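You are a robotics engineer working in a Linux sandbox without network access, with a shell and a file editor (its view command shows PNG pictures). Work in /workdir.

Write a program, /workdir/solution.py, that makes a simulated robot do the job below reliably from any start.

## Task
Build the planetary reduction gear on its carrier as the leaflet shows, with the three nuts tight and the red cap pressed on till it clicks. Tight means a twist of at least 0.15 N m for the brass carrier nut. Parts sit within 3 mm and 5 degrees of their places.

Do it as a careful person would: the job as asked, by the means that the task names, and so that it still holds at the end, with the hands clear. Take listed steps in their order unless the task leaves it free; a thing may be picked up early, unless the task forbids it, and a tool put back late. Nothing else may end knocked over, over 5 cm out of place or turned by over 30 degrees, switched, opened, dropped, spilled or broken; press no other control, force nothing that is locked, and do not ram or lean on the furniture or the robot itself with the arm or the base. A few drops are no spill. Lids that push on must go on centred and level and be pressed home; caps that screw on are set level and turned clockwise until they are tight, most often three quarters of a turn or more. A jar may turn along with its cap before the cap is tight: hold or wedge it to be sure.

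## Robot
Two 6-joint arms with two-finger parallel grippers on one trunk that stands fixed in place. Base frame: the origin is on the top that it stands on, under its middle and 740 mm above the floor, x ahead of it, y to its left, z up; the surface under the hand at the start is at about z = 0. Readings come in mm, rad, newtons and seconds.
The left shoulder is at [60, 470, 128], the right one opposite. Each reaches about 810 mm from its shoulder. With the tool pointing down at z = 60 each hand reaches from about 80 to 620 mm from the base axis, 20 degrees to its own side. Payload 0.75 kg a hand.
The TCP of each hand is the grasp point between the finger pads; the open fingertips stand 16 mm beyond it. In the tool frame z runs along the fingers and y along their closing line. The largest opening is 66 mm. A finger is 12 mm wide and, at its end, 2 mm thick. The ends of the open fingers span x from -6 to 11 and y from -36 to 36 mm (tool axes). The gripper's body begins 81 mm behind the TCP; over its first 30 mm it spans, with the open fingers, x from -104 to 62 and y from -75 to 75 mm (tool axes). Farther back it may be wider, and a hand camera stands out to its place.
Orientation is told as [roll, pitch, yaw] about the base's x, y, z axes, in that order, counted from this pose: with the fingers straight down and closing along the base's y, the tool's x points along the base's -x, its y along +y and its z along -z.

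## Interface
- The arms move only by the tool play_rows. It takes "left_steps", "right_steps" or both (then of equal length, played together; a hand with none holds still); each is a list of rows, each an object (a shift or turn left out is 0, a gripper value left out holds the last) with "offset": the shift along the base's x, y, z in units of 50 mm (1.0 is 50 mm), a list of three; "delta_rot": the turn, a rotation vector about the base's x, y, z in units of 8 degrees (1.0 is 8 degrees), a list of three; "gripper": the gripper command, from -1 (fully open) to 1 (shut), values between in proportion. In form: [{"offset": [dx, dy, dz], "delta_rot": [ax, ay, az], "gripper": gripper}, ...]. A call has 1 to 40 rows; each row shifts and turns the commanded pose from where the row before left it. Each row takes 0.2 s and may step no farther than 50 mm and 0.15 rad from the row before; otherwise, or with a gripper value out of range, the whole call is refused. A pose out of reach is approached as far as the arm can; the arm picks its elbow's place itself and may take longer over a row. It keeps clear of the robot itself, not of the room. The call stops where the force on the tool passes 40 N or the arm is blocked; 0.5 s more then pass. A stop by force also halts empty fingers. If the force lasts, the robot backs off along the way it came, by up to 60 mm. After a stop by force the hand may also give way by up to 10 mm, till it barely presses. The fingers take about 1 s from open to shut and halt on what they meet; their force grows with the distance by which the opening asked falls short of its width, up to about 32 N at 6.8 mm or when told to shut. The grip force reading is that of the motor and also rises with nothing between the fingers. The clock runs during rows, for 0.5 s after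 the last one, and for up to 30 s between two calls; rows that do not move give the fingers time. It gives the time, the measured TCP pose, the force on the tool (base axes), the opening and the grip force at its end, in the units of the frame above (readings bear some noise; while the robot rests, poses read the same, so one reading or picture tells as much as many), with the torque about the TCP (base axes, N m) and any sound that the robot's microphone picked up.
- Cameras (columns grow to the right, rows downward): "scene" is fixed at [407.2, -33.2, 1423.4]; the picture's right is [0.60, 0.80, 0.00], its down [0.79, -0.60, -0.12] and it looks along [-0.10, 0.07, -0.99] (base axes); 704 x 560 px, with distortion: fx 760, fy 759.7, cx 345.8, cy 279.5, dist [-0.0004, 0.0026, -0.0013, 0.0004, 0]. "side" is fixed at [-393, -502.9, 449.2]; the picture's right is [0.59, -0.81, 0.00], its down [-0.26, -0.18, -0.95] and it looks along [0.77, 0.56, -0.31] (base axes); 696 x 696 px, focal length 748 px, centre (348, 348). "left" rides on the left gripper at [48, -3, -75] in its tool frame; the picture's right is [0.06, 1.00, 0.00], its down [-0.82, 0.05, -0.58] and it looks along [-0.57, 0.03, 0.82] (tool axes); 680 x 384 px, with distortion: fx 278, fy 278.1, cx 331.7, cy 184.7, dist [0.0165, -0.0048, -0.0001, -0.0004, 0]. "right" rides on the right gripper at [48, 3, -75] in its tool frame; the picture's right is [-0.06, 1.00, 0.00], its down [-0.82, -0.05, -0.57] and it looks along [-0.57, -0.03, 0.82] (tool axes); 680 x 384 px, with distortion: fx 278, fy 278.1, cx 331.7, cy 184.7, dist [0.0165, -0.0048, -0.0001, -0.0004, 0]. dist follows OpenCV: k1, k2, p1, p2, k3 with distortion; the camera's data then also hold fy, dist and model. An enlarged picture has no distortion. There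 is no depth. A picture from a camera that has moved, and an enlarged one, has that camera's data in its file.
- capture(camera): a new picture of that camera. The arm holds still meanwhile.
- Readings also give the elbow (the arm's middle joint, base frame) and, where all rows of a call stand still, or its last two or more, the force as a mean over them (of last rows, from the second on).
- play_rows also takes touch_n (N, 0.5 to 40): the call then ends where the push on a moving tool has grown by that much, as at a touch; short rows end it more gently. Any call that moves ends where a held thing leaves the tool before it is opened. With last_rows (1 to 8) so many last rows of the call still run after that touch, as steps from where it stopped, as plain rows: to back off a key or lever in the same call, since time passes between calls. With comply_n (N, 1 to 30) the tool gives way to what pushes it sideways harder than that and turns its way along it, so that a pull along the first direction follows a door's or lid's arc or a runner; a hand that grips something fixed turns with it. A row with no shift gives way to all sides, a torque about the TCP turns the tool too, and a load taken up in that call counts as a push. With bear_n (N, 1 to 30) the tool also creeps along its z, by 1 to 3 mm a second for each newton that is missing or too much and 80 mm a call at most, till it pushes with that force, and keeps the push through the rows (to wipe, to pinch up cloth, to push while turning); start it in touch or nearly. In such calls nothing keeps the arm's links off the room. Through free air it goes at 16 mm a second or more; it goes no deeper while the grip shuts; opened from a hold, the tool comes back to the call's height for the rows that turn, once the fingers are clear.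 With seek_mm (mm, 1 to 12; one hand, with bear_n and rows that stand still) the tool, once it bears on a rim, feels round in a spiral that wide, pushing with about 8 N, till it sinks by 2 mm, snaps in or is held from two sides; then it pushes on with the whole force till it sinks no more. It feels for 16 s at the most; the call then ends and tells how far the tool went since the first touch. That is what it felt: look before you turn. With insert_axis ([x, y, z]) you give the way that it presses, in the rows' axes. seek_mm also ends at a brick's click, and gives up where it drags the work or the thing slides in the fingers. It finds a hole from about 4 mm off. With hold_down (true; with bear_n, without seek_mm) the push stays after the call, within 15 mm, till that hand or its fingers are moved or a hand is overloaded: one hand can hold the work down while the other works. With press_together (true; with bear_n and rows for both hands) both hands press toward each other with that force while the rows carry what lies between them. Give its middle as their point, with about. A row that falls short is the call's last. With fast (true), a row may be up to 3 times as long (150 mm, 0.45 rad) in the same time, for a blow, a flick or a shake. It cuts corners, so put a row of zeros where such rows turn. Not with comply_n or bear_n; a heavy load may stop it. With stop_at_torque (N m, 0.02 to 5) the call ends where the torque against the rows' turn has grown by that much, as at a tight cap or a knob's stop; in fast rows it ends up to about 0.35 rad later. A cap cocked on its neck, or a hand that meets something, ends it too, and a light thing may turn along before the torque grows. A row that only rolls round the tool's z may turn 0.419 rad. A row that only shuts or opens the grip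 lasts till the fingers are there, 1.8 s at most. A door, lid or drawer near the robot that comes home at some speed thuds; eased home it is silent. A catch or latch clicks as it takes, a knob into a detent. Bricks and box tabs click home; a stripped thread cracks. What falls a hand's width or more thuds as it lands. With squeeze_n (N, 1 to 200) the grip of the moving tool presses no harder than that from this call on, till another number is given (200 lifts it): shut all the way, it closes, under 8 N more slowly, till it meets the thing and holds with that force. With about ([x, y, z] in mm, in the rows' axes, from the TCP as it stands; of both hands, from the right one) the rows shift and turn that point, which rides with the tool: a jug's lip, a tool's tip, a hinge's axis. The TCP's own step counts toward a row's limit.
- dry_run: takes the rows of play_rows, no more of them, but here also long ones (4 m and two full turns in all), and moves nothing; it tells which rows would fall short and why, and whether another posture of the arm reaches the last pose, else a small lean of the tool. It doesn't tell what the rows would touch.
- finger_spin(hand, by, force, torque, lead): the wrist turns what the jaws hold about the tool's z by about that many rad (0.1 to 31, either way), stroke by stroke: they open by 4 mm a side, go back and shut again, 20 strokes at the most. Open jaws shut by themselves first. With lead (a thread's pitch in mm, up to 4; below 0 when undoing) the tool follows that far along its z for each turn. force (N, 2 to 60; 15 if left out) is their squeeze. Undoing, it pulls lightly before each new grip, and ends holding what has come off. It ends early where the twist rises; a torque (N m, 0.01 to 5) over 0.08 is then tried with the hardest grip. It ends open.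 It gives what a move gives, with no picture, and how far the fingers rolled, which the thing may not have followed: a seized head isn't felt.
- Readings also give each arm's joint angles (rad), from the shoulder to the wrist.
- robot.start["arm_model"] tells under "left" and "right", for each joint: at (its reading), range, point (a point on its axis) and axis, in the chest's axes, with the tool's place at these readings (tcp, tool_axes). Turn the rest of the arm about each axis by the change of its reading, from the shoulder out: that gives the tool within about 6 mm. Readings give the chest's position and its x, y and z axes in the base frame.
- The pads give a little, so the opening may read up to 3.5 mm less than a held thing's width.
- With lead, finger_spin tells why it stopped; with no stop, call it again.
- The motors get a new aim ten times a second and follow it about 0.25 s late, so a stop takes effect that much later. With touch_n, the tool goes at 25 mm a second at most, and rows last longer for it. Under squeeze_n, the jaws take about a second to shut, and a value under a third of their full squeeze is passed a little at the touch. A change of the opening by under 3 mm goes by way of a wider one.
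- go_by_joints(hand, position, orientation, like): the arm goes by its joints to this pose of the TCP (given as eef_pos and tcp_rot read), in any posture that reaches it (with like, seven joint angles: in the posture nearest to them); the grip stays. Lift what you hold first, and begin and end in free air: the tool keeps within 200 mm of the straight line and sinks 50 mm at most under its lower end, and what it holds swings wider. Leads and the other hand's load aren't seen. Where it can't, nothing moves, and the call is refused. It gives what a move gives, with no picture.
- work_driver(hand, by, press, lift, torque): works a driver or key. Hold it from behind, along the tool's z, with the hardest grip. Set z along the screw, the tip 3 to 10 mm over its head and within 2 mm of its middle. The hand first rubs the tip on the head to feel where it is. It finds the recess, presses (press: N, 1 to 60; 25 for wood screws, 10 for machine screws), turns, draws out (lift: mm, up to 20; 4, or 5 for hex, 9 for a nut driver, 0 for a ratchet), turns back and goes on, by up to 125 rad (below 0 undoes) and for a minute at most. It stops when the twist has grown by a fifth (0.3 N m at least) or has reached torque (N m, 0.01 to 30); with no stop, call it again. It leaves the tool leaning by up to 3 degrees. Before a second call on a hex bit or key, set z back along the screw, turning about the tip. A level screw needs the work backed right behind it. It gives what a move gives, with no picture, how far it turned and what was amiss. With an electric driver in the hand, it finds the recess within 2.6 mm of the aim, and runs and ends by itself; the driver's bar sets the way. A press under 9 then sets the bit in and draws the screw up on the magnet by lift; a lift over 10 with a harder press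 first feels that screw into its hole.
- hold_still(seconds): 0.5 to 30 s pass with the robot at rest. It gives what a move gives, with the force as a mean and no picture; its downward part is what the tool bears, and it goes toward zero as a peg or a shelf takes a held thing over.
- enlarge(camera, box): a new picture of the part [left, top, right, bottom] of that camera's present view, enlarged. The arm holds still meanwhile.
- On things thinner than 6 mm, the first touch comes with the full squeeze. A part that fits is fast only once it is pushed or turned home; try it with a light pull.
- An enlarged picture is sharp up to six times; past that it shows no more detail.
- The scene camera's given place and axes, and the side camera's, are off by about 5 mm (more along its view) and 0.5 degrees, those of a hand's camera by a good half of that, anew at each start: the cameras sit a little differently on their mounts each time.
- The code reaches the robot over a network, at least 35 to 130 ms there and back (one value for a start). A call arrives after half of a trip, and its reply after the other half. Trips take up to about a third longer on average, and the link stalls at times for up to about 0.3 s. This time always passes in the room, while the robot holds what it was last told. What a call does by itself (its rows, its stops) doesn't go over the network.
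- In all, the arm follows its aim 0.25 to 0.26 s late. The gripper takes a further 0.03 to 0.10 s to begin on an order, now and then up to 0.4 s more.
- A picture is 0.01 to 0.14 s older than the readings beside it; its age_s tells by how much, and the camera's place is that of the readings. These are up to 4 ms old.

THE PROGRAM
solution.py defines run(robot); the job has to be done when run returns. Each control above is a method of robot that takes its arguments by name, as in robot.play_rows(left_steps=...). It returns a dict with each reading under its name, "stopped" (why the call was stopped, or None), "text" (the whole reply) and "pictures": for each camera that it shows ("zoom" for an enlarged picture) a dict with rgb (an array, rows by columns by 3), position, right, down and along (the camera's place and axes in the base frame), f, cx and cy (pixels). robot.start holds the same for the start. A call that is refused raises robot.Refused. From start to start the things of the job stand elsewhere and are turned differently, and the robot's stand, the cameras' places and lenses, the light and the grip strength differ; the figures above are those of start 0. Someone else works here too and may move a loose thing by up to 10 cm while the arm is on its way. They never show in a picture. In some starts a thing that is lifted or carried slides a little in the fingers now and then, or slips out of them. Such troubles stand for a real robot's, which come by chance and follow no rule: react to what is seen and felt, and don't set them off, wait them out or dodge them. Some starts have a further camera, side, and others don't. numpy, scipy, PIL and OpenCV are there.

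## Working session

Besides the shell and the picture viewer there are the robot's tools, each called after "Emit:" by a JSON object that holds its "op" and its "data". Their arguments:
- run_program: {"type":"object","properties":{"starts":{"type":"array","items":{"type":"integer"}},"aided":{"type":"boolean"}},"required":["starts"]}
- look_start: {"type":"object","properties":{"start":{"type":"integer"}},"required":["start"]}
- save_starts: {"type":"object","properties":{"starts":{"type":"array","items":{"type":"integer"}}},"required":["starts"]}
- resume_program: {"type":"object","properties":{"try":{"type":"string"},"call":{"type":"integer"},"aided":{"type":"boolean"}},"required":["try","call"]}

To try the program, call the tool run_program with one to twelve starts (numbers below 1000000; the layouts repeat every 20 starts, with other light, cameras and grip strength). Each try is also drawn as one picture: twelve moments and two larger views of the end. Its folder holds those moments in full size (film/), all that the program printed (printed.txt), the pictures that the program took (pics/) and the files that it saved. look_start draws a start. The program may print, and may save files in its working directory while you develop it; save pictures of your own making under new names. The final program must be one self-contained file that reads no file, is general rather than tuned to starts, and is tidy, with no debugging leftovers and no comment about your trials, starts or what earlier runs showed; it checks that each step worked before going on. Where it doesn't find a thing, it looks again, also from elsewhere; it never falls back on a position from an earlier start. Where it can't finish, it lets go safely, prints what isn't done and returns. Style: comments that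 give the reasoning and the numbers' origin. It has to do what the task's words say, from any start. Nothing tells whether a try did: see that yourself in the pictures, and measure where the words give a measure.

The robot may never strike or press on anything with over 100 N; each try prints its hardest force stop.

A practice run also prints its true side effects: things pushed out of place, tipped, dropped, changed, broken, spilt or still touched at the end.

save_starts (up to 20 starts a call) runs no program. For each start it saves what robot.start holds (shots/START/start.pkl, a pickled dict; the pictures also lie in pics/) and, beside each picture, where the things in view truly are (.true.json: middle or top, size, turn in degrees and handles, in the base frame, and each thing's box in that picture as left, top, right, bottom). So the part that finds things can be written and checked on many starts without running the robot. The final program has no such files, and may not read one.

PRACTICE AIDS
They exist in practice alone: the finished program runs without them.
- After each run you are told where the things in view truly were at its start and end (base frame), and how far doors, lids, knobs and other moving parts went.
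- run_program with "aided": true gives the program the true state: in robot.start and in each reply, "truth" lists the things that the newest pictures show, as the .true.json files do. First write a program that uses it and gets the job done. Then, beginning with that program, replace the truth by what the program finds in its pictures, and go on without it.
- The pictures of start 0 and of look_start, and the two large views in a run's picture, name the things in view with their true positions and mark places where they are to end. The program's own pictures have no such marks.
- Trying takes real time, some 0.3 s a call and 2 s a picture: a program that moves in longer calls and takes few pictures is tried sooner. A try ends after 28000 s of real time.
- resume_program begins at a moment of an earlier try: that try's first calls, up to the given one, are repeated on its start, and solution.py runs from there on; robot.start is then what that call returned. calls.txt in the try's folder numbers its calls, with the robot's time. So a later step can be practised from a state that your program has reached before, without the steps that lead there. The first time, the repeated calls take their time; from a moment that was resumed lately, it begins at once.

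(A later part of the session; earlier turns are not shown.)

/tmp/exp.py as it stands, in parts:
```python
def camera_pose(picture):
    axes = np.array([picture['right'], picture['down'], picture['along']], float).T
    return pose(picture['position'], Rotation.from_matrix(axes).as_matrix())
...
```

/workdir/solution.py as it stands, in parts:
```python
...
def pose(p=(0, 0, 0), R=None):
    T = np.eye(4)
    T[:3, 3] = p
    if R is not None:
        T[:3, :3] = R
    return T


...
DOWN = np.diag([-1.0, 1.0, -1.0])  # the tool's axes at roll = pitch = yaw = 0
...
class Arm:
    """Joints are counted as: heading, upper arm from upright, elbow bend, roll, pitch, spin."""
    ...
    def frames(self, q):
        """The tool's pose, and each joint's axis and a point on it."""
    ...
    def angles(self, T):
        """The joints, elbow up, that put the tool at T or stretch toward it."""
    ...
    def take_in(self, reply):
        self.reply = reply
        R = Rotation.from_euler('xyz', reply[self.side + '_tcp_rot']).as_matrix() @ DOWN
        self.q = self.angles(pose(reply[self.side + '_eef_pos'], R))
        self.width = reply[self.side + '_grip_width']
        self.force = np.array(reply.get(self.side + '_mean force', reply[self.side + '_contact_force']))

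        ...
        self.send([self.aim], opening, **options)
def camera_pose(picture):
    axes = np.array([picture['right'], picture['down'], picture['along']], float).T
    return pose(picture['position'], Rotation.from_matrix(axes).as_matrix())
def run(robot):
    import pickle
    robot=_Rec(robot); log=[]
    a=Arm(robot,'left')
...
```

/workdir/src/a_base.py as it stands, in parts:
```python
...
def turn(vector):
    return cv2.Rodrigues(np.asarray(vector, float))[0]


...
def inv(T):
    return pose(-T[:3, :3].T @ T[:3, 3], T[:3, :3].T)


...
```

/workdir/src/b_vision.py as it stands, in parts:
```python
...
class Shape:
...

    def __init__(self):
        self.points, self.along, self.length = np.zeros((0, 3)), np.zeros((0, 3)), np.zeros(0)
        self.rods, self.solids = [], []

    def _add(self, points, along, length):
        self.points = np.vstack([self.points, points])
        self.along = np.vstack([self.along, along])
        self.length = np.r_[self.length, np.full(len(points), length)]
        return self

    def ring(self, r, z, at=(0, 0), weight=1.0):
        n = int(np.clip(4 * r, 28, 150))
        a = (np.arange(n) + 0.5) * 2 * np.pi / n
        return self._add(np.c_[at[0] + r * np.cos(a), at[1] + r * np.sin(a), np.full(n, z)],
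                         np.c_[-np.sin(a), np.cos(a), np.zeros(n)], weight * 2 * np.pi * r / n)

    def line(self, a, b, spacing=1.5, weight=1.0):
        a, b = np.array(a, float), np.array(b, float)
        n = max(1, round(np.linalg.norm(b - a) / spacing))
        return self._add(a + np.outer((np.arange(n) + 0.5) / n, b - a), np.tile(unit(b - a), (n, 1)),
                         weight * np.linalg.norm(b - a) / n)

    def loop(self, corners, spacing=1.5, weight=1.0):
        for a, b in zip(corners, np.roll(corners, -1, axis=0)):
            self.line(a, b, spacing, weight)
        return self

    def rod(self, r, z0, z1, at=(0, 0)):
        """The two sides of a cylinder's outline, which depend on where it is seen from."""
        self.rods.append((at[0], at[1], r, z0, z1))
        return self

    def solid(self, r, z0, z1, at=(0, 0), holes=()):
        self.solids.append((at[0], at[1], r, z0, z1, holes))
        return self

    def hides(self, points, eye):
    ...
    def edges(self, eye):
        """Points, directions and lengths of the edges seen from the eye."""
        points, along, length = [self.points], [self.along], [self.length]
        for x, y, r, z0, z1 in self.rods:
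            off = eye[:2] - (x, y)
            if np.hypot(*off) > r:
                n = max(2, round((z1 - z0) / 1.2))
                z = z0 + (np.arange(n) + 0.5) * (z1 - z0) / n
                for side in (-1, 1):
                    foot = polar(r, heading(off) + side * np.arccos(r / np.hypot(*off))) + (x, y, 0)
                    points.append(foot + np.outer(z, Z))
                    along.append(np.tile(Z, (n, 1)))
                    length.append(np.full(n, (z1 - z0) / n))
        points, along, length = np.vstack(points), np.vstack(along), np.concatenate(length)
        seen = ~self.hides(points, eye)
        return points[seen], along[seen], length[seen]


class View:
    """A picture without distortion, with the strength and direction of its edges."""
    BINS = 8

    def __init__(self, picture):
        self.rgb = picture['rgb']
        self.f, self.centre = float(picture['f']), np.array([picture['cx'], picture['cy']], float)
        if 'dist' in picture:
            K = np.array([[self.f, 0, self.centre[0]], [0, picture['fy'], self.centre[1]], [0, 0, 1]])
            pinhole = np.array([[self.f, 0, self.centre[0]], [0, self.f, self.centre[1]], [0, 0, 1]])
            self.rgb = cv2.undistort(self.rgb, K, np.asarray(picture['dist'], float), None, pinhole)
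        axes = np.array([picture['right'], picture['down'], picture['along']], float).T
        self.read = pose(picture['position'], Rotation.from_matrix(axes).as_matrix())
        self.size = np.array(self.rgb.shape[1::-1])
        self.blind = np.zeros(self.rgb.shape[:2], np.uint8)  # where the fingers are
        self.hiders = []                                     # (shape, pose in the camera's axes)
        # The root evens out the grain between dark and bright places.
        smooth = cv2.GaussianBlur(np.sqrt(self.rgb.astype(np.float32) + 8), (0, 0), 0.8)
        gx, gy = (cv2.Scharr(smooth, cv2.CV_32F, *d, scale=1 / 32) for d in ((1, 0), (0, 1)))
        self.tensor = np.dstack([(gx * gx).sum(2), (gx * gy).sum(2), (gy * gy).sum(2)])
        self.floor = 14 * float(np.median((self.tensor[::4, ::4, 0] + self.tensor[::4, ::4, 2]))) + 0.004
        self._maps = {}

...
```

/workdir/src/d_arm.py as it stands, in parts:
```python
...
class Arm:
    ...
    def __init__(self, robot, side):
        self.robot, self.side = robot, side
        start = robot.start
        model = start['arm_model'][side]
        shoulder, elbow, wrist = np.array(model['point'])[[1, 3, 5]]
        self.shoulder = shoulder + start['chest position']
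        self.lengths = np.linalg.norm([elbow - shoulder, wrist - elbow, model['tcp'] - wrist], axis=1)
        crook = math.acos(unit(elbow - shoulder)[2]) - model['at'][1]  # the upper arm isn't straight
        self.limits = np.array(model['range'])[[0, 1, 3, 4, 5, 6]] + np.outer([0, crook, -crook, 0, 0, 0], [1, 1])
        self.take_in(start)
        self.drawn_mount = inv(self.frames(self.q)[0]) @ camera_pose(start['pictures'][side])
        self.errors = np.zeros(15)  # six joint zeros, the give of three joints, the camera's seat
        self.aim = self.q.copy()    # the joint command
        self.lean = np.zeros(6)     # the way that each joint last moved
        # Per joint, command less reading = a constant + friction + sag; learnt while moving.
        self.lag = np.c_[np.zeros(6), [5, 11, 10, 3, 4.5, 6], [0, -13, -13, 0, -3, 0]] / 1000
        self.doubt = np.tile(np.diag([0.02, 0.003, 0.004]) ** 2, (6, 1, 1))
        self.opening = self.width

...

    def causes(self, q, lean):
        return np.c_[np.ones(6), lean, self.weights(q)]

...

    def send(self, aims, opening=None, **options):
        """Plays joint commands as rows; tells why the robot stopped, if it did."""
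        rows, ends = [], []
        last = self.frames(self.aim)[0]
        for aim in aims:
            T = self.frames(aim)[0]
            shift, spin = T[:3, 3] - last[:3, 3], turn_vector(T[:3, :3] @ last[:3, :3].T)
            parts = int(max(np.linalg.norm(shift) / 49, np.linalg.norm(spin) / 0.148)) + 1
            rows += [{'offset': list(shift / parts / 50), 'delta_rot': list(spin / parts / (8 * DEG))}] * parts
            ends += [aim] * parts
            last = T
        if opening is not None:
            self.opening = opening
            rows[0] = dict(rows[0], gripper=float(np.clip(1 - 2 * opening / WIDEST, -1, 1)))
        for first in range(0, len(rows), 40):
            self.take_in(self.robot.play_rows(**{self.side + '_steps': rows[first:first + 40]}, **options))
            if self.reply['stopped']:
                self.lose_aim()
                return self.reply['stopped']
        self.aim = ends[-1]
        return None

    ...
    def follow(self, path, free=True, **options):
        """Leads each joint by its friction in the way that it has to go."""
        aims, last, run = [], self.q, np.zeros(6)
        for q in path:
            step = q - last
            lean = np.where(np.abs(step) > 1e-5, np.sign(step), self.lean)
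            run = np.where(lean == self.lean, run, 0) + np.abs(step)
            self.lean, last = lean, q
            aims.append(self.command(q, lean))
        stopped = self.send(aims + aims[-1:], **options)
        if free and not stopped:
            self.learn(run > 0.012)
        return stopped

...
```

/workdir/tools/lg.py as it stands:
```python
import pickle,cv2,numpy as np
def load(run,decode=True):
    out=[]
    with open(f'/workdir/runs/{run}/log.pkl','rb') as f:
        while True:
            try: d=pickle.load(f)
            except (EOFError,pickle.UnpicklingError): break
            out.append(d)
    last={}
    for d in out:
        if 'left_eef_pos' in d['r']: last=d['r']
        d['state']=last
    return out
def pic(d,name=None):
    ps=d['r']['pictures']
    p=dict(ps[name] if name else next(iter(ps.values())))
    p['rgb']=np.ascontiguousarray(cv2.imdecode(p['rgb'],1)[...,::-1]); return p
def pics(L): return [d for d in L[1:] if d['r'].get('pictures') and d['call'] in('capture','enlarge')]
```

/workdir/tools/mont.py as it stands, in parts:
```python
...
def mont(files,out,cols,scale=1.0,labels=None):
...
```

```bash
cd /workdir; cat > /tmp/fr5.py <<'E'
exec(open('/workdir/solution.py').read())
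import pickle,sys; sys.path.insert(0,'/workdir/tools')
from lg import *
np.set_printoptions(precision=1,suppress=True,linewidth=200,floatmode='fixed')
L=load('007_start4')
class R: start=L[0]['r']
a=Arm(R,'left')
F=pickle.load(open('runs/007_start4/fr.pkl','rb')); q0=F[0][1]
eu=lambda T:Rotation.from_matrix(T[:3,:3]@DOWN).as_euler('xyz')
for t,aim,q,raw in F:
    T=a.frames(aim)[0]; M=a.frames(q)[0]
    T2=pose(T[:3,3],Rotation.from_euler('xyz',np.round(eu(T),2)).as_matrix()@DOWN)
    print(t.ljust(6),T[:3,3],eu(T)*1000,'|',M[:3,3],eu(M)*1000,'|',(a.angles(T2)-q)*1000)
E
python /tmp/fr5.py | sed -n '2,58p;78,86p'
```

```text
pre    [300.0 120.0 170.0] [    0.0     0.0 -1000.0] | [298.7 123.1 161.8] [  -2.0   24.0 -993.0] | [ -2.3  -8.9 -15.0   1.4  -0.1   4.6]
ramp5  [300.0 120.0 170.0] [    0.0     0.0 -1001.5] | [298.7 122.8 162.1] [  -2.0   24.0 -993.0] | [ -1.9  -9.6 -13.1   1.4  -1.4   5.0]
ramp5  [300.0 120.0 170.0] [    0.0     0.0 -1003.0] | [298.7 122.8 162.2] [  -2.0   22.0 -993.0] | [ -1.9  -8.2 -14.7   1.5   0.8   4.9]
ramp5  [300.0 120.0 170.0] [    0.0     0.0 -1004.5] | [298.8 122.7 162.2] [  -2.0   22.0 -993.0] | [ -2.0  -8.7 -14.0   1.5   0.6   4.9]
ramp5  [300.0 120.0 170.0] [    0.0     0.0 -1006.0] | [298.7 122.8 162.3] [   -2.0    25.0 -1000.0] | [ -1.8 -10.2 -11.6   1.2  -3.3   8.1]
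ramp5  [300.0 120.0 170.0] [    0.0     0.0 -1007.5] | [298.6 122.9 162.4] [   -1.0    24.0 -1004.0] | [ -1.2  -9.0 -12.9   0.2  -2.1   4.8]
ramp5  [300.0 120.0 170.0] [    0.0     0.0 -1009.0] | [298.6 122.9 162.4] [   -1.0    24.0 -1004.0] | [ -1.2  -9.0 -12.9   0.2  -2.1   4.8]
ramp5  [300.0 120.0 170.0] [    0.0     0.0 -1010.5] | [298.7 122.8 162.5] [   -1.0    24.0 -1004.0] | [ -1.3  -9.4 -12.0   0.2  -2.6   4.7]
ramp5  [300.0 120.0 170.0] [    0.0     0.0 -1012.0] | [298.7 122.7 162.5] [   -2.0    24.0 -1005.0] | [ -1.6  -9.7 -11.6   1.1  -2.8   3.3]
ramp5  [300.0 120.0 170.0] [    0.0     0.0 -1013.5] | [298.7 122.6 162.6] [   -2.0    24.0 -1005.0] | [ -1.5  -9.9 -10.9   1.1  -3.2   3.4]
ramp5  [300.0 120.0 170.0] [    0.0     0.0 -1015.0] | [298.8 122.6 162.6] [   -2.0    24.0 -1005.0] | [ -1.7 -10.1 -10.6   1.1  -3.3   3.2]
ramp5  [300.0 120.0 170.0] [    0.0     0.0 -1016.5] | [298.8 122.5 162.6] [   -2.0    24.0 -1005.0] | [ -1.5 -10.4 -10.2   1.1  -3.5  13.3]
ramp5  [300.0 120.0 170.0] [    0.0     0.0 -1018.0] | [298.8 122.5 162.6] [   -2.0    25.0 -1016.0] | [ -1.4 -11.1  -9.3   0.8  -4.7   2.5]
ramp5  [300.0 120.0 170.0] [    0.0     0.0 -1019.5] | [298.7 122.5 162.6] [   -2.0    25.0 -1016.0] | [ -1.2 -10.9  -9.5   0.8  -4.7   2.7]
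ramp5  [300.0 120.0 170.0] [    0.0     0.0 -1021.0] | [298.8 122.5 162.6] [   -2.0    25.0 -1016.0] | [ -1.4 -11.1  -9.3   0.8  -4.7   2.5]
ramp5  [300.0 120.0 170.0] [    0.0     0.0 -1022.5] | [298.5 122.8 162.6] [   -2.0    26.0 -1016.0] | [ -1.2 -10.3 -10.3   0.8  -5.4   2.7]
ramp5  [300.0 120.0 170.0] [    0.0     0.0 -1024.0] | [298.5 122.8 162.7] [   -2.0    26.0 -1016.0] | [ -1.2 -10.3 -10.1   0.8  -5.7   2.7]
ramp5  [300.0 120.0 170.0] [    0.0     0.0 -1025.5] | [298.6 122.7 162.7] [   -2.0    26.0 -1016.0] | [ -1.2 -10.7  -9.4   0.8  -5.9  12.7]
ramp5  [300.0 120.0 170.0] [    0.0     0.0 -1027.0] | [298.6 122.6 162.8] [   -2.0    26.0 -1016.0] | [ -1.1 -11.0  -8.7   0.8  -6.4  12.8]
pre    [300.0 120.0 170.0] [    0.0     0.0 -1000.0] | [300.1 120.6 162.7] [   -0.0    14.0 -1005.0] | [ -0.8 -11.3  -8.4  -0.5   5.7  -5.7]
ramp4  [299.9 120.2 170.0] [   -0.0     1.0 -1000.0] | [300.0 120.7 162.7] [   -0.0    16.0 -1005.0] | [ -0.7 -12.9  -6.2  -0.6   3.1  -5.6]
ramp4  [299.8 120.3 170.0] [   -0.1     2.0 -1000.0] | [300.0 120.7 162.6] [    0.0    16.0 -1005.0] | [ -0.7 -13.6  -5.5  -0.6   3.1  -5.6]
ramp4  [299.7 120.5 170.0] [   -0.1     3.0 -1000.0] | [300.0 120.8 162.5] [   -0.0    16.0 -1005.0] | [ -0.8 -14.0  -5.2  -0.6   3.3  -5.7]
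ramp4  [299.5 120.7 170.0] [   -0.1     4.0 -1000.0] | [299.9 122.0 162.4] [    3.0    21.0 -1005.0] | [ -0.7 -14.5  -4.9  -3.8  -1.4  -5.2]
ramp4  [299.4 120.8 170.0] [   -0.2     5.0 -1000.0] | [299.9 122.1 162.3] [    3.0    21.0 -1005.0] | [ -0.8 -15.0  -4.6  -3.8  -1.3  -5.4]
ramp4  [299.3 121.0 170.0] [   -0.2     6.0 -1000.0] | [299.7 122.3 162.3] [    3.0    23.0 -1005.0] | [ -0.8  -9.3 -12.7  -3.5   9.1  -5.4]
ramp4  [299.2 121.2 170.0] [   -0.2     7.0 -1000.0] | [299.5 122.5 162.3] [    3.0    23.0 -1005.0] | [ -0.7  -9.0 -13.1  -3.5   9.3  -5.3]
ramp4  [299.1 121.3 170.0] [   -0.2     8.0 -1000.0] | [299.5 122.5 162.2] [    3.0    23.0 -1005.0] | [ -0.7  -9.8 -12.4  -3.5   9.3  -5.3]
ramp4  [299.0 121.5 170.0] [   -0.3     9.0 -1000.0] | [299.5 122.5 162.2] [    3.0    23.0 -1005.0] | [ -0.7 -10.4 -11.5  -3.5   9.0  -5.3]
ramp4  [298.9 121.6 170.0] [   -0.3    10.0 -1000.0] | [299.4 122.6 162.1] [    3.0    25.0 -1005.0] | [ -0.6 -12.1  -9.5  -3.6   6.7  -5.2]
ramp4  [298.8 121.8 170.0] [   -0.3    11.0 -1000.0] | [297.7 124.3 162.3] [    0.0    37.0 -1004.0] | [ -0.8 -12.8  -8.0  -1.0  -6.2  -4.7]
ramp4  [298.6 122.0 170.0] [   -0.4    12.0 -1000.0] | [297.7 124.3 162.3] [    0.0    37.0 -1004.0] | [ -0.8 -13.5  -7.0  -1.0  -6.4  -4.7]
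ramp4  [298.5 122.1 170.0] [   -0.4    13.0 -1000.0] | [297.7 124.2 162.3] [    0.0    37.0 -1004.0] | [ -0.7 -14.5  -5.6  -1.0  -6.8  -4.5]
ramp4  [298.4 122.3 170.0] [   -0.4    14.0 -1000.0] | [297.7 124.2 162.3] [    0.0    37.0 -1004.0] | [ -0.7 -15.2  -4.7  -1.0  -7.1  -4.5]
ramp4  [298.3 122.5 170.0] [   -0.5    15.0 -1000.0] | [297.7 124.2 162.3] [    0.0    37.0 -1004.0] | [ -0.7 -15.8  -3.7  -1.0  -7.4  -4.5]
ramp4  [298.2 122.6 170.0] [   -0.5    16.0 -1000.0] | [297.7 124.3 162.2] [    0.0    37.0 -1004.0] | [ -0.9  -9.5 -13.0  -0.7   5.5  -4.8]
ramp4  [298.1 122.8 170.0] [   -0.5    17.0 -1000.0] | [297.6 124.4 162.2] [    0.0    37.0 -1004.0] | [ -0.9  -9.7 -12.8  -0.7   5.5  -4.8]
ramp4  [298.0 123.0 170.0] [   -0.5    18.0 -1000.0] | [297.6 124.4 162.2] [    0.0    37.0 -1004.0] | [ -0.9 -10.4 -11.8  -0.7   5.2  -4.8]
pre    [300.0 120.0 170.0] [    0.0     0.0 -1000.0] | [299.0 122.3 163.5] [    2.0    21.0 -1004.0] | [ 0.2 -8.8 -9.5 -2.7 -2.7 -3.5]
ramp1  [300.0 119.9 169.4] [   -0.0     1.5 -1000.0] | [299.0 122.2 163.3] [    2.0    21.0 -1004.0] | [ 0.3 -8.7 -8.2 -2.7 -4.1 -3.4]
ramp1  [300.1 119.9 168.7] [   -0.1     3.0 -1000.0] | [299.0 122.2 163.3] [    2.0    21.0 -1004.0] | [ 0.3 -8.2 -6.7 -2.7 -6.0 -3.4]
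ramp1  [300.1 119.8 168.1] [   -0.1     4.5 -1000.0] | [299.6 121.7 163.1] [    2.0    18.0 -1004.0] | [-0.3 -8.3 -5.0 -2.6 -4.6 -3.9]
ramp1  [300.1 119.8 167.5] [   -0.2     6.0 -1000.0] | [299.6 121.7 163.0] [    2.0    18.0 -1004.0] | [ -0.4  -1.1 -13.5  -2.3   6.7  -4.1]
ramp1  [300.2 119.8 166.8] [   -0.2     7.5 -1000.0] | [299.0 121.7 160.4] [   -2.0    28.0 -1003.0] | [ -1.0  -7.6 -10.9   1.4   0.4  -4.1]
ramp1  [300.2 119.7 166.2] [   -0.3     9.0 -1000.0] | [299.0 121.7 160.4] [   -2.0    28.0 -1003.0] | [-1.0 -7.1 -9.4  1.4 -1.5 -4.1]
ramp1  [300.2 119.7 165.5] [   -0.3    10.5 -1000.0] | [299.0 121.7 160.3] [   -2.0    28.0 -1003.0] | [-1.0 -6.7 -8.3  1.4 -3.1 -4.1]
ramp1  [300.3 119.6 164.9] [   -0.4    12.0 -1000.0] | [299.3 121.2 160.2] [   -2.0    24.0 -1003.0] | [-0.9 -5.5 -8.1  1.5 -0.5 -4.1]
ramp1  [300.3 119.6 164.3] [   -0.4    13.5 -1000.0] | [299.7 121.5 159.8] [    2.0    24.0 -1004.0] | [-0.2 -5.1 -7.9 -2.5 -1.0 -3.9]
ramp1  [300.3 119.5 163.6] [   -0.5    15.0 -1000.0] | [299.8 121.5 159.7] [    2.0    24.0 -1004.0] | [-0.4 -4.8 -6.4 -2.5 -2.7 -4.1]
ramp1  [300.4 119.5 163.0] [   -0.5    16.5 -1000.0] | [299.7 121.5 159.5] [    2.0    24.0 -1004.0] | [ -0.4   2.5 -15.5  -2.2   9.0  -4.1]
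ramp1  [300.4 119.4 162.4] [   -0.5    18.0 -1000.0] | [299.5 121.2 158.3] [    0.0    28.0 -1004.0] | [ -0.5  -0.8 -12.6  -0.4   5.4  -4.4]
ramp1  [300.4 119.4 161.7] [   -0.6    19.5 -1000.0] | [299.5 121.3 158.2] [    0.0    28.0 -1004.0] | [ -0.6  -0.1 -11.8  -0.4   3.9  -4.5]
ramp1  [300.4 119.3 161.1] [   -0.6    21.0 -1000.0] | [299.5 121.3 157.3] [   -2.0    30.0 -1004.0] | [ -1.5  -1.5 -10.7   1.5   2.2  -5.7]
ramp1  [300.5 119.3 160.4] [   -0.7    22.5 -1000.0] | [299.5 121.2 157.1] [   -2.0    30.0 -1004.0] | [-1.4 -1.4 -9.4  1.6  0.7 -5.5]
ramp1  [300.5 119.3 159.8] [   -0.7    24.0 -1000.0] | [299.3 120.8 155.3] [   -3.0    33.0 -1004.0] | [-0.9 -4.7 -8.6  2.5  0.2 -5.2]
ramp1  [300.5 119.2 159.2] [   -0.8    25.5 -1000.0] | [299.6 121.1 155.2] [    0.0    35.0 -1004.0] | [ -0.5   1.5 -15.7  -0.3   9.2  -4.5]
ramp1  [300.6 119.2 158.5] [   -0.8    27.0 -1000.0] | [299.6 121.1 155.1] [   -0.0    35.0 -1004.0] | [ -0.5   2.0 -14.5  -0.3   7.6  -4.5]
rep    [300.0 120.0 110.0] [    0.0     0.0 -1000.0] | [297.2 120.4 107.6] [    0.0     9.0 -1000.0] | [ 5.0 -2.1 -5.3 -0.2 -1.6  5.1]
rep    [300.0 120.0 110.0] [    0.0     0.0 -1000.0] | [296.7 120.4 107.8] [    2.0     9.0 -1000.0] | [ 7.0 -1.0 -6.3 -2.3 -1.7  7.7]
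rep    [299.9 120.2 110.0] [   -0.0     1.1 -1001.3] | [296.7 120.0 107.0] [  -3.0   10.0 -997.0] | [ 5.1 -4.2 -4.2  2.9 -1.6  7.2]
rep    [299.9 120.2 110.0] [   -0.0     1.1 -1001.3] | [297.0 121.0 106.1] [   -0.0    10.0 -1000.0] | [ 4.6 -3.1 -9.2 -0.3  2.2  4.7]
rep    [299.8 120.4 110.0] [   -0.1     2.2 -1002.6] | [296.6 120.8 106.9] [    0.0    10.0 -1005.0] | [ 5.7 -2.7 -6.8 -0.3 -0.4  0.8]
rep    [299.8 120.4 110.0] [   -0.1     2.2 -1002.6] | [297.2 120.2 106.4] [    2.0    14.0 -1002.0] | [ 6.3 -8.4 -0.2 -2.5 -5.3  5.0]
rep    [299.6 120.5 110.0] [   -0.1     3.3 -1003.9] | [296.6 121.3 107.2] [   -4.0    10.0 -1007.0] | [ 3.2 -1.9 -7.0  3.8 -1.2 -5.0]
rep    [299.6 120.5 110.0] [   -0.1     3.3 -1003.9] | [297.2 121.5 106.2] [    0.0    14.0 -1007.0] | [ 3.7 -5.9 -4.6 -0.5 -3.5 -3.2]
hold   [299.6 120.5 110.0] [   -0.1     3.3 -1003.9] | [297.1 121.8 105.7] [    0.0    17.0 -1007.0] | [ 3.5 -7.4 -4.2 -0.6 -5.4 -3.3]
```

```bash
cd /workdir; cat > /tmp/fr6.py <<'E'
exec(open('/workdir/solution.py').read())
import pickle,sys; sys.path.insert(0,'/workdir/tools')
from lg import *
np.set_printoptions(precision=2,suppress=True,linewidth=200,floatmode='fixed')
L=load('007_start4')
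class R: start=L[0]['r']
a=Arm(R,'left')
F=pickle.load(open('runs/007_start4/fr.pkl','rb')); q0=F[0][1]; k=0
for d in L[1:]:
    if 'left_eef_pos' not in d['r']: continue
    a.take_in(d['r'])
    if k<len(F) and np.allclose(a.q,F[k][2],atol=1e-9):
        t,aim,q,raw=F[k]; k+=1
        T,ax,pt=a.frames(q); f=np.array(d['r']['left_contact_force']); m=np.array(d['r']['left_wrist_torque'])
        tau=np.cross(ax,T[:3,3]-pt)@f/1000+ax@m
        print(t.ljust(6),np.round((aim-q)*1000,1),'tau',tau,'f',f,m)
E
python /tmp/fr6.py | sed -n '2,85p' | cut -c1-150
```

```text
pre    [ -2.30  -8.90 -15.00   1.40  -0.10   4.60] tau [ 0.39  0.75  1.77  0.12  0.88 -0.09] f [-2.10  4.30 -2.30] [-0.05 -0.03  0.09]
ramp5  [ -1.90  -9.60 -13.10   1.40  -1.40   6.50] tau [ 0.18  0.40  1.63  0.04  0.96 -0.07] f [-2.70  4.40 -1.50] [-0.05 -0.03  0.07]
ramp5  [ -1.90  -8.20 -14.70   1.50   0.80   7.90] tau [ 0.19  0.34  1.68  0.08  1.02 -0.04] f [-2.80  4.70 -1.40] [-0.04 -0.05  0.04]
ramp5  [ -2.00  -8.70 -14.00   1.50   0.60   9.40] tau [-0.25  0.44  1.73 -0.14  1.02 -0.08] f [-3.70  4.00 -1.60] [-0.03 -0.05  0.08]
ramp5  [ -1.80 -10.20 -11.60   1.20  -3.30   4.10] tau [ 0.16  0.36  1.48  0.03  0.86 -0.07] f [-2.50  4.00 -1.40] [-0.06 -0.04  0.07]
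ramp5  [ -1.20  -9.00 -12.90   0.20  -2.10   2.30] tau [ 0.04  0.32  1.43 -0.04  0.81 -0.07] f [-2.70  3.80 -1.40] [-0.10 -0.05  0.07]
ramp5  [ -1.20  -9.00 -12.90   0.20  -2.10   3.80] tau [ 0.33  0.58  1.68  0.10  0.90 -0.10] f [-2.30  4.30 -1.90] [-0.04 -0.04  0.10]
ramp5  [ -1.30  -9.40 -12.00   0.20  -2.60   5.20] tau [-0.23  0.16  1.44 -0.17  0.93 -0.08] f [-3.50  3.80 -1.00] [-0.08 -0.04  0.08]
ramp5  [ -1.60  -9.70 -11.60   1.10  -2.80   5.30] tau [-0.03  0.24  1.32 -0.08  0.81 -0.07] f [-2.70  3.50 -1.10] [-0.07 -0.02  0.07]
ramp5  [ -1.50  -9.90 -10.90   1.10  -3.20   6.90] tau [-0.15  0.09  0.88 -0.12  0.57 -0.07] f [-2.20  2.30 -0.60] [-0.05 -0.02  0.07]
ramp5  [ -1.70 -10.10 -10.60   1.10  -3.30   8.20] tau [ 0.20  0.18  1.15  0.04  0.71 -0.08] f [-2.00  3.40 -0.90] [-0.06 -0.03  0.08]
ramp5  [ -1.50 -10.40 -10.20   1.10  -3.50   9.80] tau [ 0.18  0.42  1.08  0.07  0.57 -0.08] f [-1.50  2.60 -1.30] [ 0.00 -0.04  0.08]
ramp5  [ -1.40 -11.10  -9.30   0.80  -4.70   0.50] tau [ 0.15  0.22  1.19  0.01  0.75 -0.09] f [-2.10  3.30 -0.90] [-0.02 -0.01  0.09]
ramp5  [ -1.20 -10.90  -9.50   0.80  -4.70   2.20] tau [ 0.03  0.38  1.28 -0.00  0.73 -0.03] f [-2.20  3.20 -1.30] [-0.03 -0.02  0.03]
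ramp5  [ -1.40 -11.10  -9.30   0.80  -4.70   3.50] tau [ 0.27 -0.02  1.13  0.11  0.83 -0.03] f [-2.00  3.90 -0.40] [-0.03 -0.02  0.03]
ramp5  [ -1.20 -10.30 -10.30   0.80  -5.40   5.20] tau [-0.05  0.57  1.70 -0.03  0.89 -0.04] f [-3.00  4.00 -2.00] [-0.07 -0.07  0.04]
ramp5  [ -1.20 -10.30 -10.10   0.80  -5.70   6.70] tau [ 0.14  0.31  1.55  0.02  0.95 -0.05] f [-2.70  4.30 -1.30] [-0.06 -0.02  0.05]
ramp5  [ -1.20 -10.70  -9.40   0.80  -5.90   8.20] tau [-0.01 -0.00  1.57 -0.03  1.14 -0.06] f [-3.50  4.80 -0.60] [-0.03 -0.04  0.06]
ramp5  [ -1.10 -11.00  -8.70   0.80  -6.40   9.80] tau [ 0.43  0.37  1.52  0.18  0.87 -0.05] f [-2.00  4.50 -1.50] [-0.07 -0.06  0.05]
pre    [ -0.80 -11.30  -8.40  -0.50   5.70  -5.70] tau [-0.10 -0.37 -1.09 -0.06 -0.69  0.00] f [ 1.50 -2.60  0.90] [-0.09 -0.04  0.00]
ramp4  [ -0.70 -12.20  -7.20  -0.60   4.40  -5.60] tau [-0.16  0.11 -0.57 -0.10 -0.47 -0.04] f [ 1.00 -2.30  0.00] [0.02 0.01 0.04]
ramp4  [ -0.70 -12.20  -7.50  -0.60   5.70  -5.60] tau [ 0.14 -0.46 -0.77  0.07 -0.31  0.03] f [ 1.30 -1.20  1.30] [ 0.02  0.03 -0.03]
ramp4  [ -0.80 -12.00  -8.10  -0.60   7.10  -5.70] tau [-0.07 -0.44 -0.88 -0.05 -0.40  0.00] f [ 1.10 -1.90  1.30] [0.02 0.03 0.00]
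ramp4  [ -0.70 -11.80  -8.80  -3.80   3.70  -5.20] tau [ 0.35 -0.42 -0.47  0.15 -0.21 -0.00] f [1.00 0.00 0.80] [-0.09 -0.05  0.00]
ramp4  [ -0.80 -11.60  -9.40  -3.80   5.20  -5.40] tau [-0.00 -0.44 -0.37 -0.00 -0.10  0.05] f [ 0.20 -0.10  0.90] [-0.07 -0.01 -0.05]
ramp4  [ -0.70 -12.00  -8.90  -3.80   4.00  -5.20] tau [ 0.10 -0.27 -0.11 -0.00 -0.01  0.02] f [0.00 0.50 0.40] [-0.11  0.00 -0.02]
ramp4  [ -0.60 -11.10 -10.20  -3.80   5.40  -5.10] tau [-0.10  0.24  0.09 -0.08 -0.10 -0.01] f [-0.10 -0.30 -0.70] [-0.07 -0.01  0.01]
ramp4  [ -0.60 -11.10 -10.50  -3.80   6.70  -5.10] tau [-0.28  0.10 -0.42 -0.10 -0.37  0.06] f [ 0.60 -1.80 -0.10] [-0.01  0.00 -0.06]
ramp4  [ -0.60 -11.10 -10.50  -3.80   7.70  -5.10] tau [ 0.30  0.11 -0.39  0.11 -0.38  0.02] f [ 1.60 -1.00 -0.20] [-0.05  0.02 -0.02]
ramp4  [ -0.50 -12.00  -9.50  -3.90   6.70  -5.00] tau [ 0.55 -0.06 -0.32  0.27 -0.24  0.04] f [1.70 0.00 0.10] [-0.05 -0.02 -0.04]
ramp4  [ -0.70 -12.20  -8.90  -1.30  -4.90  -4.50] tau [-0.15  0.11  0.45  0.01  0.24  0.07] f [-1.00  1.10 -0.50] [-0.02 -0.06 -0.07]
ramp4  [ -0.70 -12.20  -8.90  -1.30  -3.90  -4.50] tau [0.20 0.22 0.32 0.07 0.14 0.02] f [ 0.10  0.80 -0.50] [ 0.00  0.05 -0.02]
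ramp4  [ -0.50 -12.40  -8.50  -1.30  -3.00  -4.40] tau [-0.09  0.18 -0.04 -0.05 -0.14  0.02] f [ 0.20 -0.60 -0.40] [-0.02  0.01 -0.02]
ramp4  [ -0.50 -12.40  -8.50  -1.30  -2.00  -4.40] tau [ 0.10 -0.26  0.00  0.02  0.15 -0.06] f [-0.30  0.60  0.60] [0.02 0.00 0.06]
ramp4  [ -0.50 -12.40  -8.50  -1.30  -1.00  -4.40] tau [ 0.31  0.23  0.19  0.12  0.07 -0.04] f [ 0.50  0.40 -0.40] [0.05 0.04 0.04]
ramp4  [ -0.70 -12.20  -9.20  -1.30   0.40  -4.50] tau [ 0.05 -0.09  0.01  0.00 -0.01 -0.05] f [-0.20  0.30  0.00] [-0.06 -0.05  0.05]
ramp4  [ -0.60 -11.70  -9.90  -1.30   1.60  -4.40] tau [-0.34 -0.36 -0.34 -0.13 -0.16  0.02] f [-0.50 -0.60  0.60] [-0.09 -0.08 -0.02]
ramp4  [ -0.60 -11.70  -9.90  -1.30   2.60  -4.40] tau [ 0.13  0.20  0.03  0.08 -0.13 -0.02] f [ 0.40 -0.10 -0.60] [-0.04 -0.06  0.02]
pre    [ 0.20 -8.80 -9.50 -2.70 -2.70 -3.50] tau [ 0.00 -0.10  1.01  0.01  0.78  0.01] f [-2.30  3.40 -0.20] [-0.03 -0.03 -0.01]
ramp1  [ 0.30 -7.60 -9.60 -2.70 -2.20 -3.40] tau [ 0.01 -0.04  1.04 -0.01  0.84  0.01] f [-2.20  3.30 -0.10] [ 0.03  0.05 -0.01]
ramp1  [ 0.30 -6.10 -9.60 -2.70 -2.20 -3.40] tau [-0.23 -0.24  0.63 -0.12  0.65  0.00] f [-2.10  2.10  0.50] [0.05 0.05 0.00]
ramp1  [-0.30 -5.20 -9.40 -2.60  1.20 -3.90] tau [ 0.18 -0.75 -0.63  0.07 -0.02 -0.02] f [ 0.60 -0.20  2.00] [0.06 0.05 0.02]
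ramp1  [-0.30 -3.80 -9.60 -2.60  1.50 -3.90] tau [-0.17 -0.74 -0.51 -0.12  0.06 -0.01] f [-0.30 -0.30  1.90] [0.03 0.07 0.01]
ramp1  [-0.80 -9.30 -8.50  1.10 -2.80 -3.90] tau [ 0.07 -0.19  1.13  0.04  0.89 -0.05] f [-2.70  4.00 -0.10] [-0.04 -0.07  0.05]
ramp1  [-0.80 -7.80 -8.50  1.10 -2.80 -3.90] tau [-0.24 -0.66  0.18 -0.08  0.52 -0.00] f [-1.80  1.60  1.50] [0.06 0.00 0.00]
ramp1  [-0.80 -6.30 -8.70  1.10 -2.50 -3.90] tau [-0.17 -0.25  0.12 -0.07  0.28 -0.00] f [-0.90  0.60  0.70] [0.07 0.04 0.00]
ramp1  [ -0.80  -4.10 -10.00   1.20   2.10  -3.90] tau [ 0.14 -0.35  0.01  0.05  0.27 -0.05] f [-0.30  0.80  1.00] [0.09 0.04 0.05]
ramp1  [ -0.10  -2.70 -11.30  -2.80   3.60  -3.70] tau [ 0.35 -0.30  0.09  0.11  0.16  0.01] f [0.00 1.50 0.40] [-0.11  0.00 -0.01]
ramp1  [ -0.30  -1.40 -11.30  -2.80   3.80  -3.90] tau [-0.18 -0.93 -0.94 -0.10 -0.14  0.03] f [ 0.40 -1.20  2.50] [ 0.05  0.08 -0.03]
ramp1  [ -0.10   0.20 -12.10  -2.80   4.50  -3.70] tau [ 0.35 -0.82 -0.84  0.11 -0.14 -0.02] f [ 1.30 -0.50  2.20] [0.04 0.08 0.02]
ramp1  [ -0.20  -2.20 -10.70  -1.00   2.90  -4.00] tau [-0.29 -0.66 -0.22 -0.10  0.18 -0.02] f [-1.10  0.30  1.50] [ 0.03 -0.04  0.02]
ramp1  [ -0.30  -0.40 -11.30  -1.00   3.30  -4.20] tau [ 0.13 -0.71 -0.58  0.11 -0.06  0.02] f [ 0.50 -0.10  1.70] [ 0.02 -0.03 -0.02]
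ramp1  [ -1.20  -0.80 -11.70   1.00   3.50  -5.30] tau [ 0.07 -0.40 -0.30  0.07  0.01 -0.00] f [0.20 0.00 1.00] [ 0.04 -0.02  0.00]
ramp1  [ -1.10   0.30 -11.80   1.00   4.00  -5.20] tau [-0.26 -0.80 -0.75 -0.14 -0.09 -0.04] f [-0.10 -1.10  2.10] [0.06 0.03 0.04]
ramp1  [ -0.60  -1.90 -12.50   1.90   5.40  -4.80] tau [ 0.17 -0.62 -0.04  0.08  0.24 -0.04] f [-0.60  1.40  1.20] [-0.04 -0.06  0.04]
ramp1  [ -0.10  -1.50 -11.30  -1.20   3.40  -4.00] tau [ 0.20 -0.19  0.09  0.03  0.14  0.00] f [-0.10  1.00  0.30] [-0.07  0.03  0.00]
ramp1  [ -0.10  -0.10 -11.60  -1.20   3.70  -4.00] tau [ 0.04 -0.49 -0.28 -0.03  0.13 -0.02] f [0.00 0.10 1.40] [0.07 0.09 0.02]
pre    [  0.10 -20.50 -13.60   0.90   1.10  -4.00] tau [ 0.19  0.35 -0.66  0.19 -0.75  0.04] f [ 2.30 -2.40 -0.80] [-0.03 -0.11 -0.04]
ramp0  [  1.10 -20.50 -13.40   0.90   0.80  -4.00] tau [ 0.07  0.03 -0.53  0.08 -0.47  0.03] f [ 1.30 -1.50 -0.10] [-0.04 -0.07 -0.03]
ramp0  [  2.50 -21.00 -12.30  -0.10  -1.70  -2.50] tau [ 0.01  0.64  0.09  0.02 -0.32 -0.00] f [ 0.70 -1.00 -1.60] [-0.05 -0.05  0.00]
ramp0  [  3.50 -21.00 -12.00  -0.10  -2.00  -2.50] tau [ 0.23  0.37 -0.09  0.14 -0.33 -0.01] f [ 1.10 -0.70 -1.00] [-0.05 -0.08  0.01]
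ramp0  [  4.50 -20.90 -11.80  -0.10  -2.30  -2.50] tau [-0.15  0.23 -0.20 -0.01 -0.35 -0.00] f [ 0.40 -1.20 -0.70] [-0.05 -0.11  0.00]
ramp0  [  3.50 -19.60 -13.70   0.80  -1.80  -3.50] tau [-0.12  0.57  0.24 -0.01 -0.18 -0.02] f [ 0.00 -0.60 -1.50] [-0.03 -0.09  0.02]
ramp0  [  4.30 -19.70 -13.20   0.80  -2.20  -3.70] tau [-0.10  0.38  0.04 -0.06 -0.23 -0.02] f [ 0.20 -0.80 -1.00] [-0.05 -0.04  0.02]
ramp0  [  4.50 -19.60 -12.60   0.80  -2.80  -4.60] tau [-0.31  0.81  0.24 -0.13 -0.30 -0.06] f [-0.10 -1.40 -2.00] [-0.03 -0.08  0.06]
ramp0  [  5.40 -20.40 -11.60  -1.30  -5.00  -4.50] tau [ 0.07  0.66  0.13  0.04 -0.32  0.07] f [ 0.90 -0.70 -1.70] [-0.10 -0.02 -0.07]
ramp0  [  6.40 -20.30 -11.30  -1.30  -5.30  -4.50] tau [-0.21  0.54  0.60 -0.15  0.08  0.04] f [-0.90  0.60 -1.60] [-0.13  0.00 -0.04]
ramp0  [  5.40 -18.80 -11.40  -1.30  -5.70  -4.50] tau [-0.06  0.76  0.76 -0.04  0.09  0.04] f [-0.60  0.80 -2.10] [-0.10 -0.02 -0.04]
ramp0  [  6.20 -19.00 -10.90  -1.30  -6.10  -4.70] tau [-0.42  0.58  0.48 -0.18 -0.02  0.03] f [-1.00 -0.20 -1.60] [-0.07 -0.05 -0.03]
ramp0  [  7.10 -18.90 -10.60  -1.20  -6.40  -2.70] tau [ 0.05  0.50 -0.08  0.00 -0.27  0.02] f [ 1.10 -1.30 -0.90] [ 0.04  0.07 -0.02]
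ramp0  [  6.30 -19.70  -9.10  -1.10  -5.20  -2.60] tau [-0.51 -0.06 -1.27 -0.22 -0.88  0.01] f [ 1.70 -4.50  0.60] [ 0.04  0.02 -0.01]
ramp0  [  4.80 -19.10 -11.20  -1.00   2.30  -4.10] tau [-0.15  0.01 -0.73 -0.04 -0.54 -0.01] f [ 1.30 -2.50  0.20] [ 0.03 -0.02  0.01]
ramp0  [  5.60 -18.80 -11.60  -1.00   2.40  -4.20] tau [-0.09  0.21 -1.27  0.00 -1.00  0.04] f [ 3.00 -4.50  0.10] [ 0.08  0.03 -0.04]
ramp0  [  6.40 -19.00 -11.30  -1.00   2.40  -4.40] tau [-0.14  0.20 -1.19 -0.03 -0.93 -0.03] f [ 2.60 -4.40  0.10] [0.10 0.01 0.03]
ramp0  [  3.30 -17.70 -11.50   1.00   0.20  -3.80] tau [-0.47  0.46  0.17 -0.18 -0.16  0.02] f [-0.60 -1.00 -1.20] [-0.03 -0.06 -0.02]
ramp0  [  4.60 -18.20 -10.60  -0.90  -1.20  -1.30] tau [-0.11  0.51 -0.41 -0.08 -0.51  0.05] f [ 1.60 -2.50 -0.80] [ 0.03  0.10 -0.05]
rep    [ 5.00 -2.10 -5.30 -0.20 -1.60  5.10] tau [ 0.07 -1.10 -0.96 -0.02 -0.08 -0.03] f [ 0.60 -0.70  2.80] [0.07 0.08 0.03]
rep    [ 7.00 -1.00 -6.30 -2.30 -1.70  7.70] tau [-0.64 -0.91 -0.64 -0.32  0.03 -0.02] f [-1.20 -1.00  2.30] [0.04 0.05 0.02]
rep    [ 5.10 -3.50 -5.30  2.90 -0.10  8.50] tau [-0.11 -0.93 -0.75 -0.13 -0.02 -0.06] f [ 0.00 -0.70  2.40] [0.06 0.08 0.06]
rep    [  4.60  -2.40 -10.20  -0.30   3.70   6.00] tau [ 0.16 -0.54 -0.09  0.04  0.15 -0.06] f [-0.40  1.00  1.20] [-0.04 -0.05  0.06]
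rep    [ 5.70 -1.30 -8.90 -0.30  2.40  3.40] tau [-0.00 -0.90 -0.81 -0.09 -0.14 -0.06] f [ 0.30 -0.70  2.10] [-0.02  0.04  0.06]
rep    [ 6.30 -7.00 -2.30 -2.50 -2.50  7.60] tau [ 0.07 -0.57 -0.46  0.00 -0.10 -0.08] f [ 0.10 -0.20  1.20] [-0.03 -0.06  0.08]
rep    [  3.20   0.20 -10.10   3.80   3.10  -1.10] tau [-0.34 -0.63 -0.56 -0.25 -0.02 -0.09] f [-0.50 -1.10  1.70] [0.07 0.08 0.09]
rep    [ 3.70 -3.80 -7.70 -0.50  0.80  0.70] tau [-0.49 -0.90 -0.73 -0.22 -0.09  0.01] f [-0.70 -1.00  2.10] [-0.01  0.00 -0.01]
```

```bash
cd /workdir
python - <<'E'
s=open('/workdir/src/d_arm.py').read()
a=s.index("        # Per joint, command less reading"); b=s.index("        self.opening = self.width")
s=s[:a]+'''        # Command less reading, per joint (mrad): friction, friction under load, sag, a constant.
        # These are typical values; the arm learns its own as it moves. The first six numbers of
        # the doubt are for the commanded pose itself, which the robot doesn't tell.
        self.lag = np.array([[4.7, 1, 5, 2.5, 1.5, 5.5], [0, 12, 1.5, 0, 1, 0], [0, -16, -12, -8, -4, 0], [0] * 6]) / 1000
        self.doubt = np.diag(np.r_[np.zeros(6), np.repeat([1.5, 2.5, 7, 2], 6) / 1000] ** 2)
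        self.lose_aim()
'''+s[b:]
a=s.index("    def causes("); b=s.index("    def send(")
s=s[:a]+'''    def rates(self, q):
        """How the tool moves, in its own axes, with each joint."""
        T, axes, points = self.frames(q)
        return np.vstack([(np.cross(axes, T[:3, 3] - points) @ T[:3, :3]).T, (axes @ T[:3, :3]).T])

    def causes(self, q, lean):
        weights = self.weights(q)
        return np.array([lean, lean * np.abs(weights), weights, np.ones(6)])

    def command(self, q, lean):
        return q + (self.lag * self.causes(q, lean)).sum(0)

    def learn(self, slid):
        """A Kalman step from the joints that slid to rest in free air."""
        T = self.frames(self.aim)[0]
        joints = np.linalg.inv(self.rates(self.aim))
        joints[:, :3] = joints[:, :3] @ T[:3, :3].T
        H = np.hstack([-joints] + [np.diag(row) for row in self.causes(self.q, self.lean)])[slid]
        # The motors' aim wanders by some mrad in the tool's turn, far less in its place.
        noise = (joints * np.repeat([0.3, 0.0035], 3) ** 2) @ joints.T + 0.0012 ** 2 * np.eye(6)
        self.unsure(0.15, 0.0005)
        gain = self.doubt @ H.T @ np.linalg.inv(H @ self.doubt @ H.T + noise[np.ix_(slid, slid)])
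        change = gain @ (self.aim - self.command(self.q, self.lean))[slid]
        self.doubt -= gain @ H @ self.doubt
        self.lag += change[6:].reshape(4, 6)
        self.aim = self.angles(pose(T[:3, 3] + change[:3], T[:3, :3] @ turn(change[3:6])))

    def unsure(self, shift, angle):
        self.doubt[:6, :6] += np.diag(np.repeat([shift, angle], 3) ** 2)

    def lose_aim(self):
        """The robot has set its command by itself, to about where the arm is."""
        self.lean = np.zeros(6)
        self.aim = self.command(self.q, self.lean)
        self.unsure(8, 0.02)

'''+s[b:]
s=s.replace("        self.aim = self.q.copy()    # the joint command\n        self.lean = np.zeros(6)     # the way that each joint last moved\n","")
s=s.replace("self.learn(run > 0.012)","self.learn(run > 0.01)")
open('/workdir/src/d_arm.py','w').write(s)

s=open('/workdir/src/b_vision.py').read()
a=s.index("    def __init__(self):\n        self.points"); b=s.index("    def line(self")
s=s[:a]+'''    def __init__(self):
        self.points, self.along, self.length = np.zeros((0, 3)), np.zeros((0, 3)), np.zeros(0)
        self.faces = np.zeros((0, 2, 3))  # an edge shows only if one of its two faces does
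        self.rods, self.solids = [], []

    def _add(self, points, along, length, faces=None):
        self.points = np.vstack([self.points, points])
        self.along = np.vstack([self.along, along])
        self.length = np.r_[self.length, np.full(len(points), length)]
        self.faces = np.vstack([self.faces, np.zeros((len(points), 2, 3)) if faces is None else faces])
        return self

    def ring(self, r, z, at=(0, 0), weight=1.0, slopes=None):
        """slopes: how far the normals of its two faces lean outward from straight up."""
        n = 32 if r < 8 else 48 if r < 25 else 128
        a = (np.arange(n) + 0.5) * 2 * np.pi / n
        out = np.c_[np.cos(a), np.sin(a), np.zeros(n)]
        faces = None if slopes is None else np.stack([out * np.sin(s) + Z * np.cos(s) for s in slopes], 1)
        return self._add(r * out + (at[0], at[1], z), np.cross(Z, out), weight * 2 * np.pi * r / n, faces)

    def tube(self, r, z0, z1, bevel, at=(0, 0), bore=0.0, bore_bevel=0.0, foot=True):
        """A turned body with bevelled edges; r may be 0 for a bore alone."""
        for radius, cut, way in ((r, bevel, 1), (bore, bore_bevel, -1)):
            if radius:
                lean = way * np.pi / 4
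                self.ring(radius - way * cut, z1, at, slopes=(0, lean))
                self.ring(radius, z1 - cut, at, slopes=(lean, 2 * lean))
                if foot:
                    self.ring(radius, z0 + cut, at, slopes=(2 * lean, 3 * lean))
                    self.ring(radius - way * cut, z0, at, slopes=(3 * lean, 4 * lean))
        if r:
            self.rod(r, z0 + bevel * foot, z1 - bevel, at)
            self.solid(r, z0 + bevel * foot, z1 - bevel, at, [(at[0], at[1], bore)] if bore else [])
        return self

'''+s[b:]
s=s.replace('''        points, along, length = [self.points], [self.along], [self.length]
''','''        facing = (np.einsum('ifk,ik->if', self.faces, eye - self.points) >= 0).any(1)
        points, along, length = [self.points[facing]], [self.along[facing]], [self.length[facing]]
''')
s=s.replace("n = max(2, round((z1 - z0) / 1.2))","n = 6 if z1 - z0 < 8 else 16")
a=s.index("    def __init__(self, picture):"); b=s.index("        self.size = np.array")
s=s[:a]+'''    def __init__(self, picture, T=None):
        self.rgb, self.T = picture['rgb'], T  # T: where the camera truly is
        self.f, self.centre = float(picture['f']), np.array([picture['cx'], picture['cy']], float)
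        if 'dist' in picture:
            K = np.array([[self.f, 0, self.centre[0]], [0, picture['fy'], self.centre[1]], [0, 0, 1]])
            pinhole = np.array([[self.f, 0, self.centre[0]], [0, self.f, self.centre[1]], [0, 0, 1]])
            maps = cv2.initUndistortRectifyMap(K, np.asarray(picture['dist'], float), None, pinhole,
                                               self.rgb.shape[1::-1], cv2.CV_32FC1)
            self.rgb = cv2.remap(self.rgb, *maps, cv2.INTER_LINEAR, borderMode=cv2.BORDER_REPLICATE)
'''+s[b:]
s=s.replace('''class View:''','''def camera_pose(picture):
    axes = np.array([picture['right'], picture['down'], picture['along']], float).T
    return pose(picture['position'], Rotation.from_matrix(axes).as_matrix())


class View:''')
open('/workdir/src/b_vision.py','w').write(s)
E
python - <<'E'
exec(open('/workdir/src/a_base.py').read()+open('/workdir/src/b_vision.py').read()+open('/workdir/tools/vz.py').read())
L=load('005_start4'); P=pics(L)
ims=[]
for i,box in((25,(210,70,480,340)),(27,(200,70,490,350)),(33,(290,45,560,215)),(35,(190,60,510,380)),(46,(400,100,590,260)),(44,(190,200,400,370))):
    im=pic(P[i])['rgb'][box[1]:box[3],box[0]:box[2]]; s=520/max(im.shape[:2]); ims.append(cv2.resize((255*(im/255.)**.6).astype(np.uint8),None,fx=s,fy=s,interpolation=cv2.INTER_CUBIC))
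mont(ims,'/workdir/view/a.png',3,1)
E
```

```text
(no output)
```

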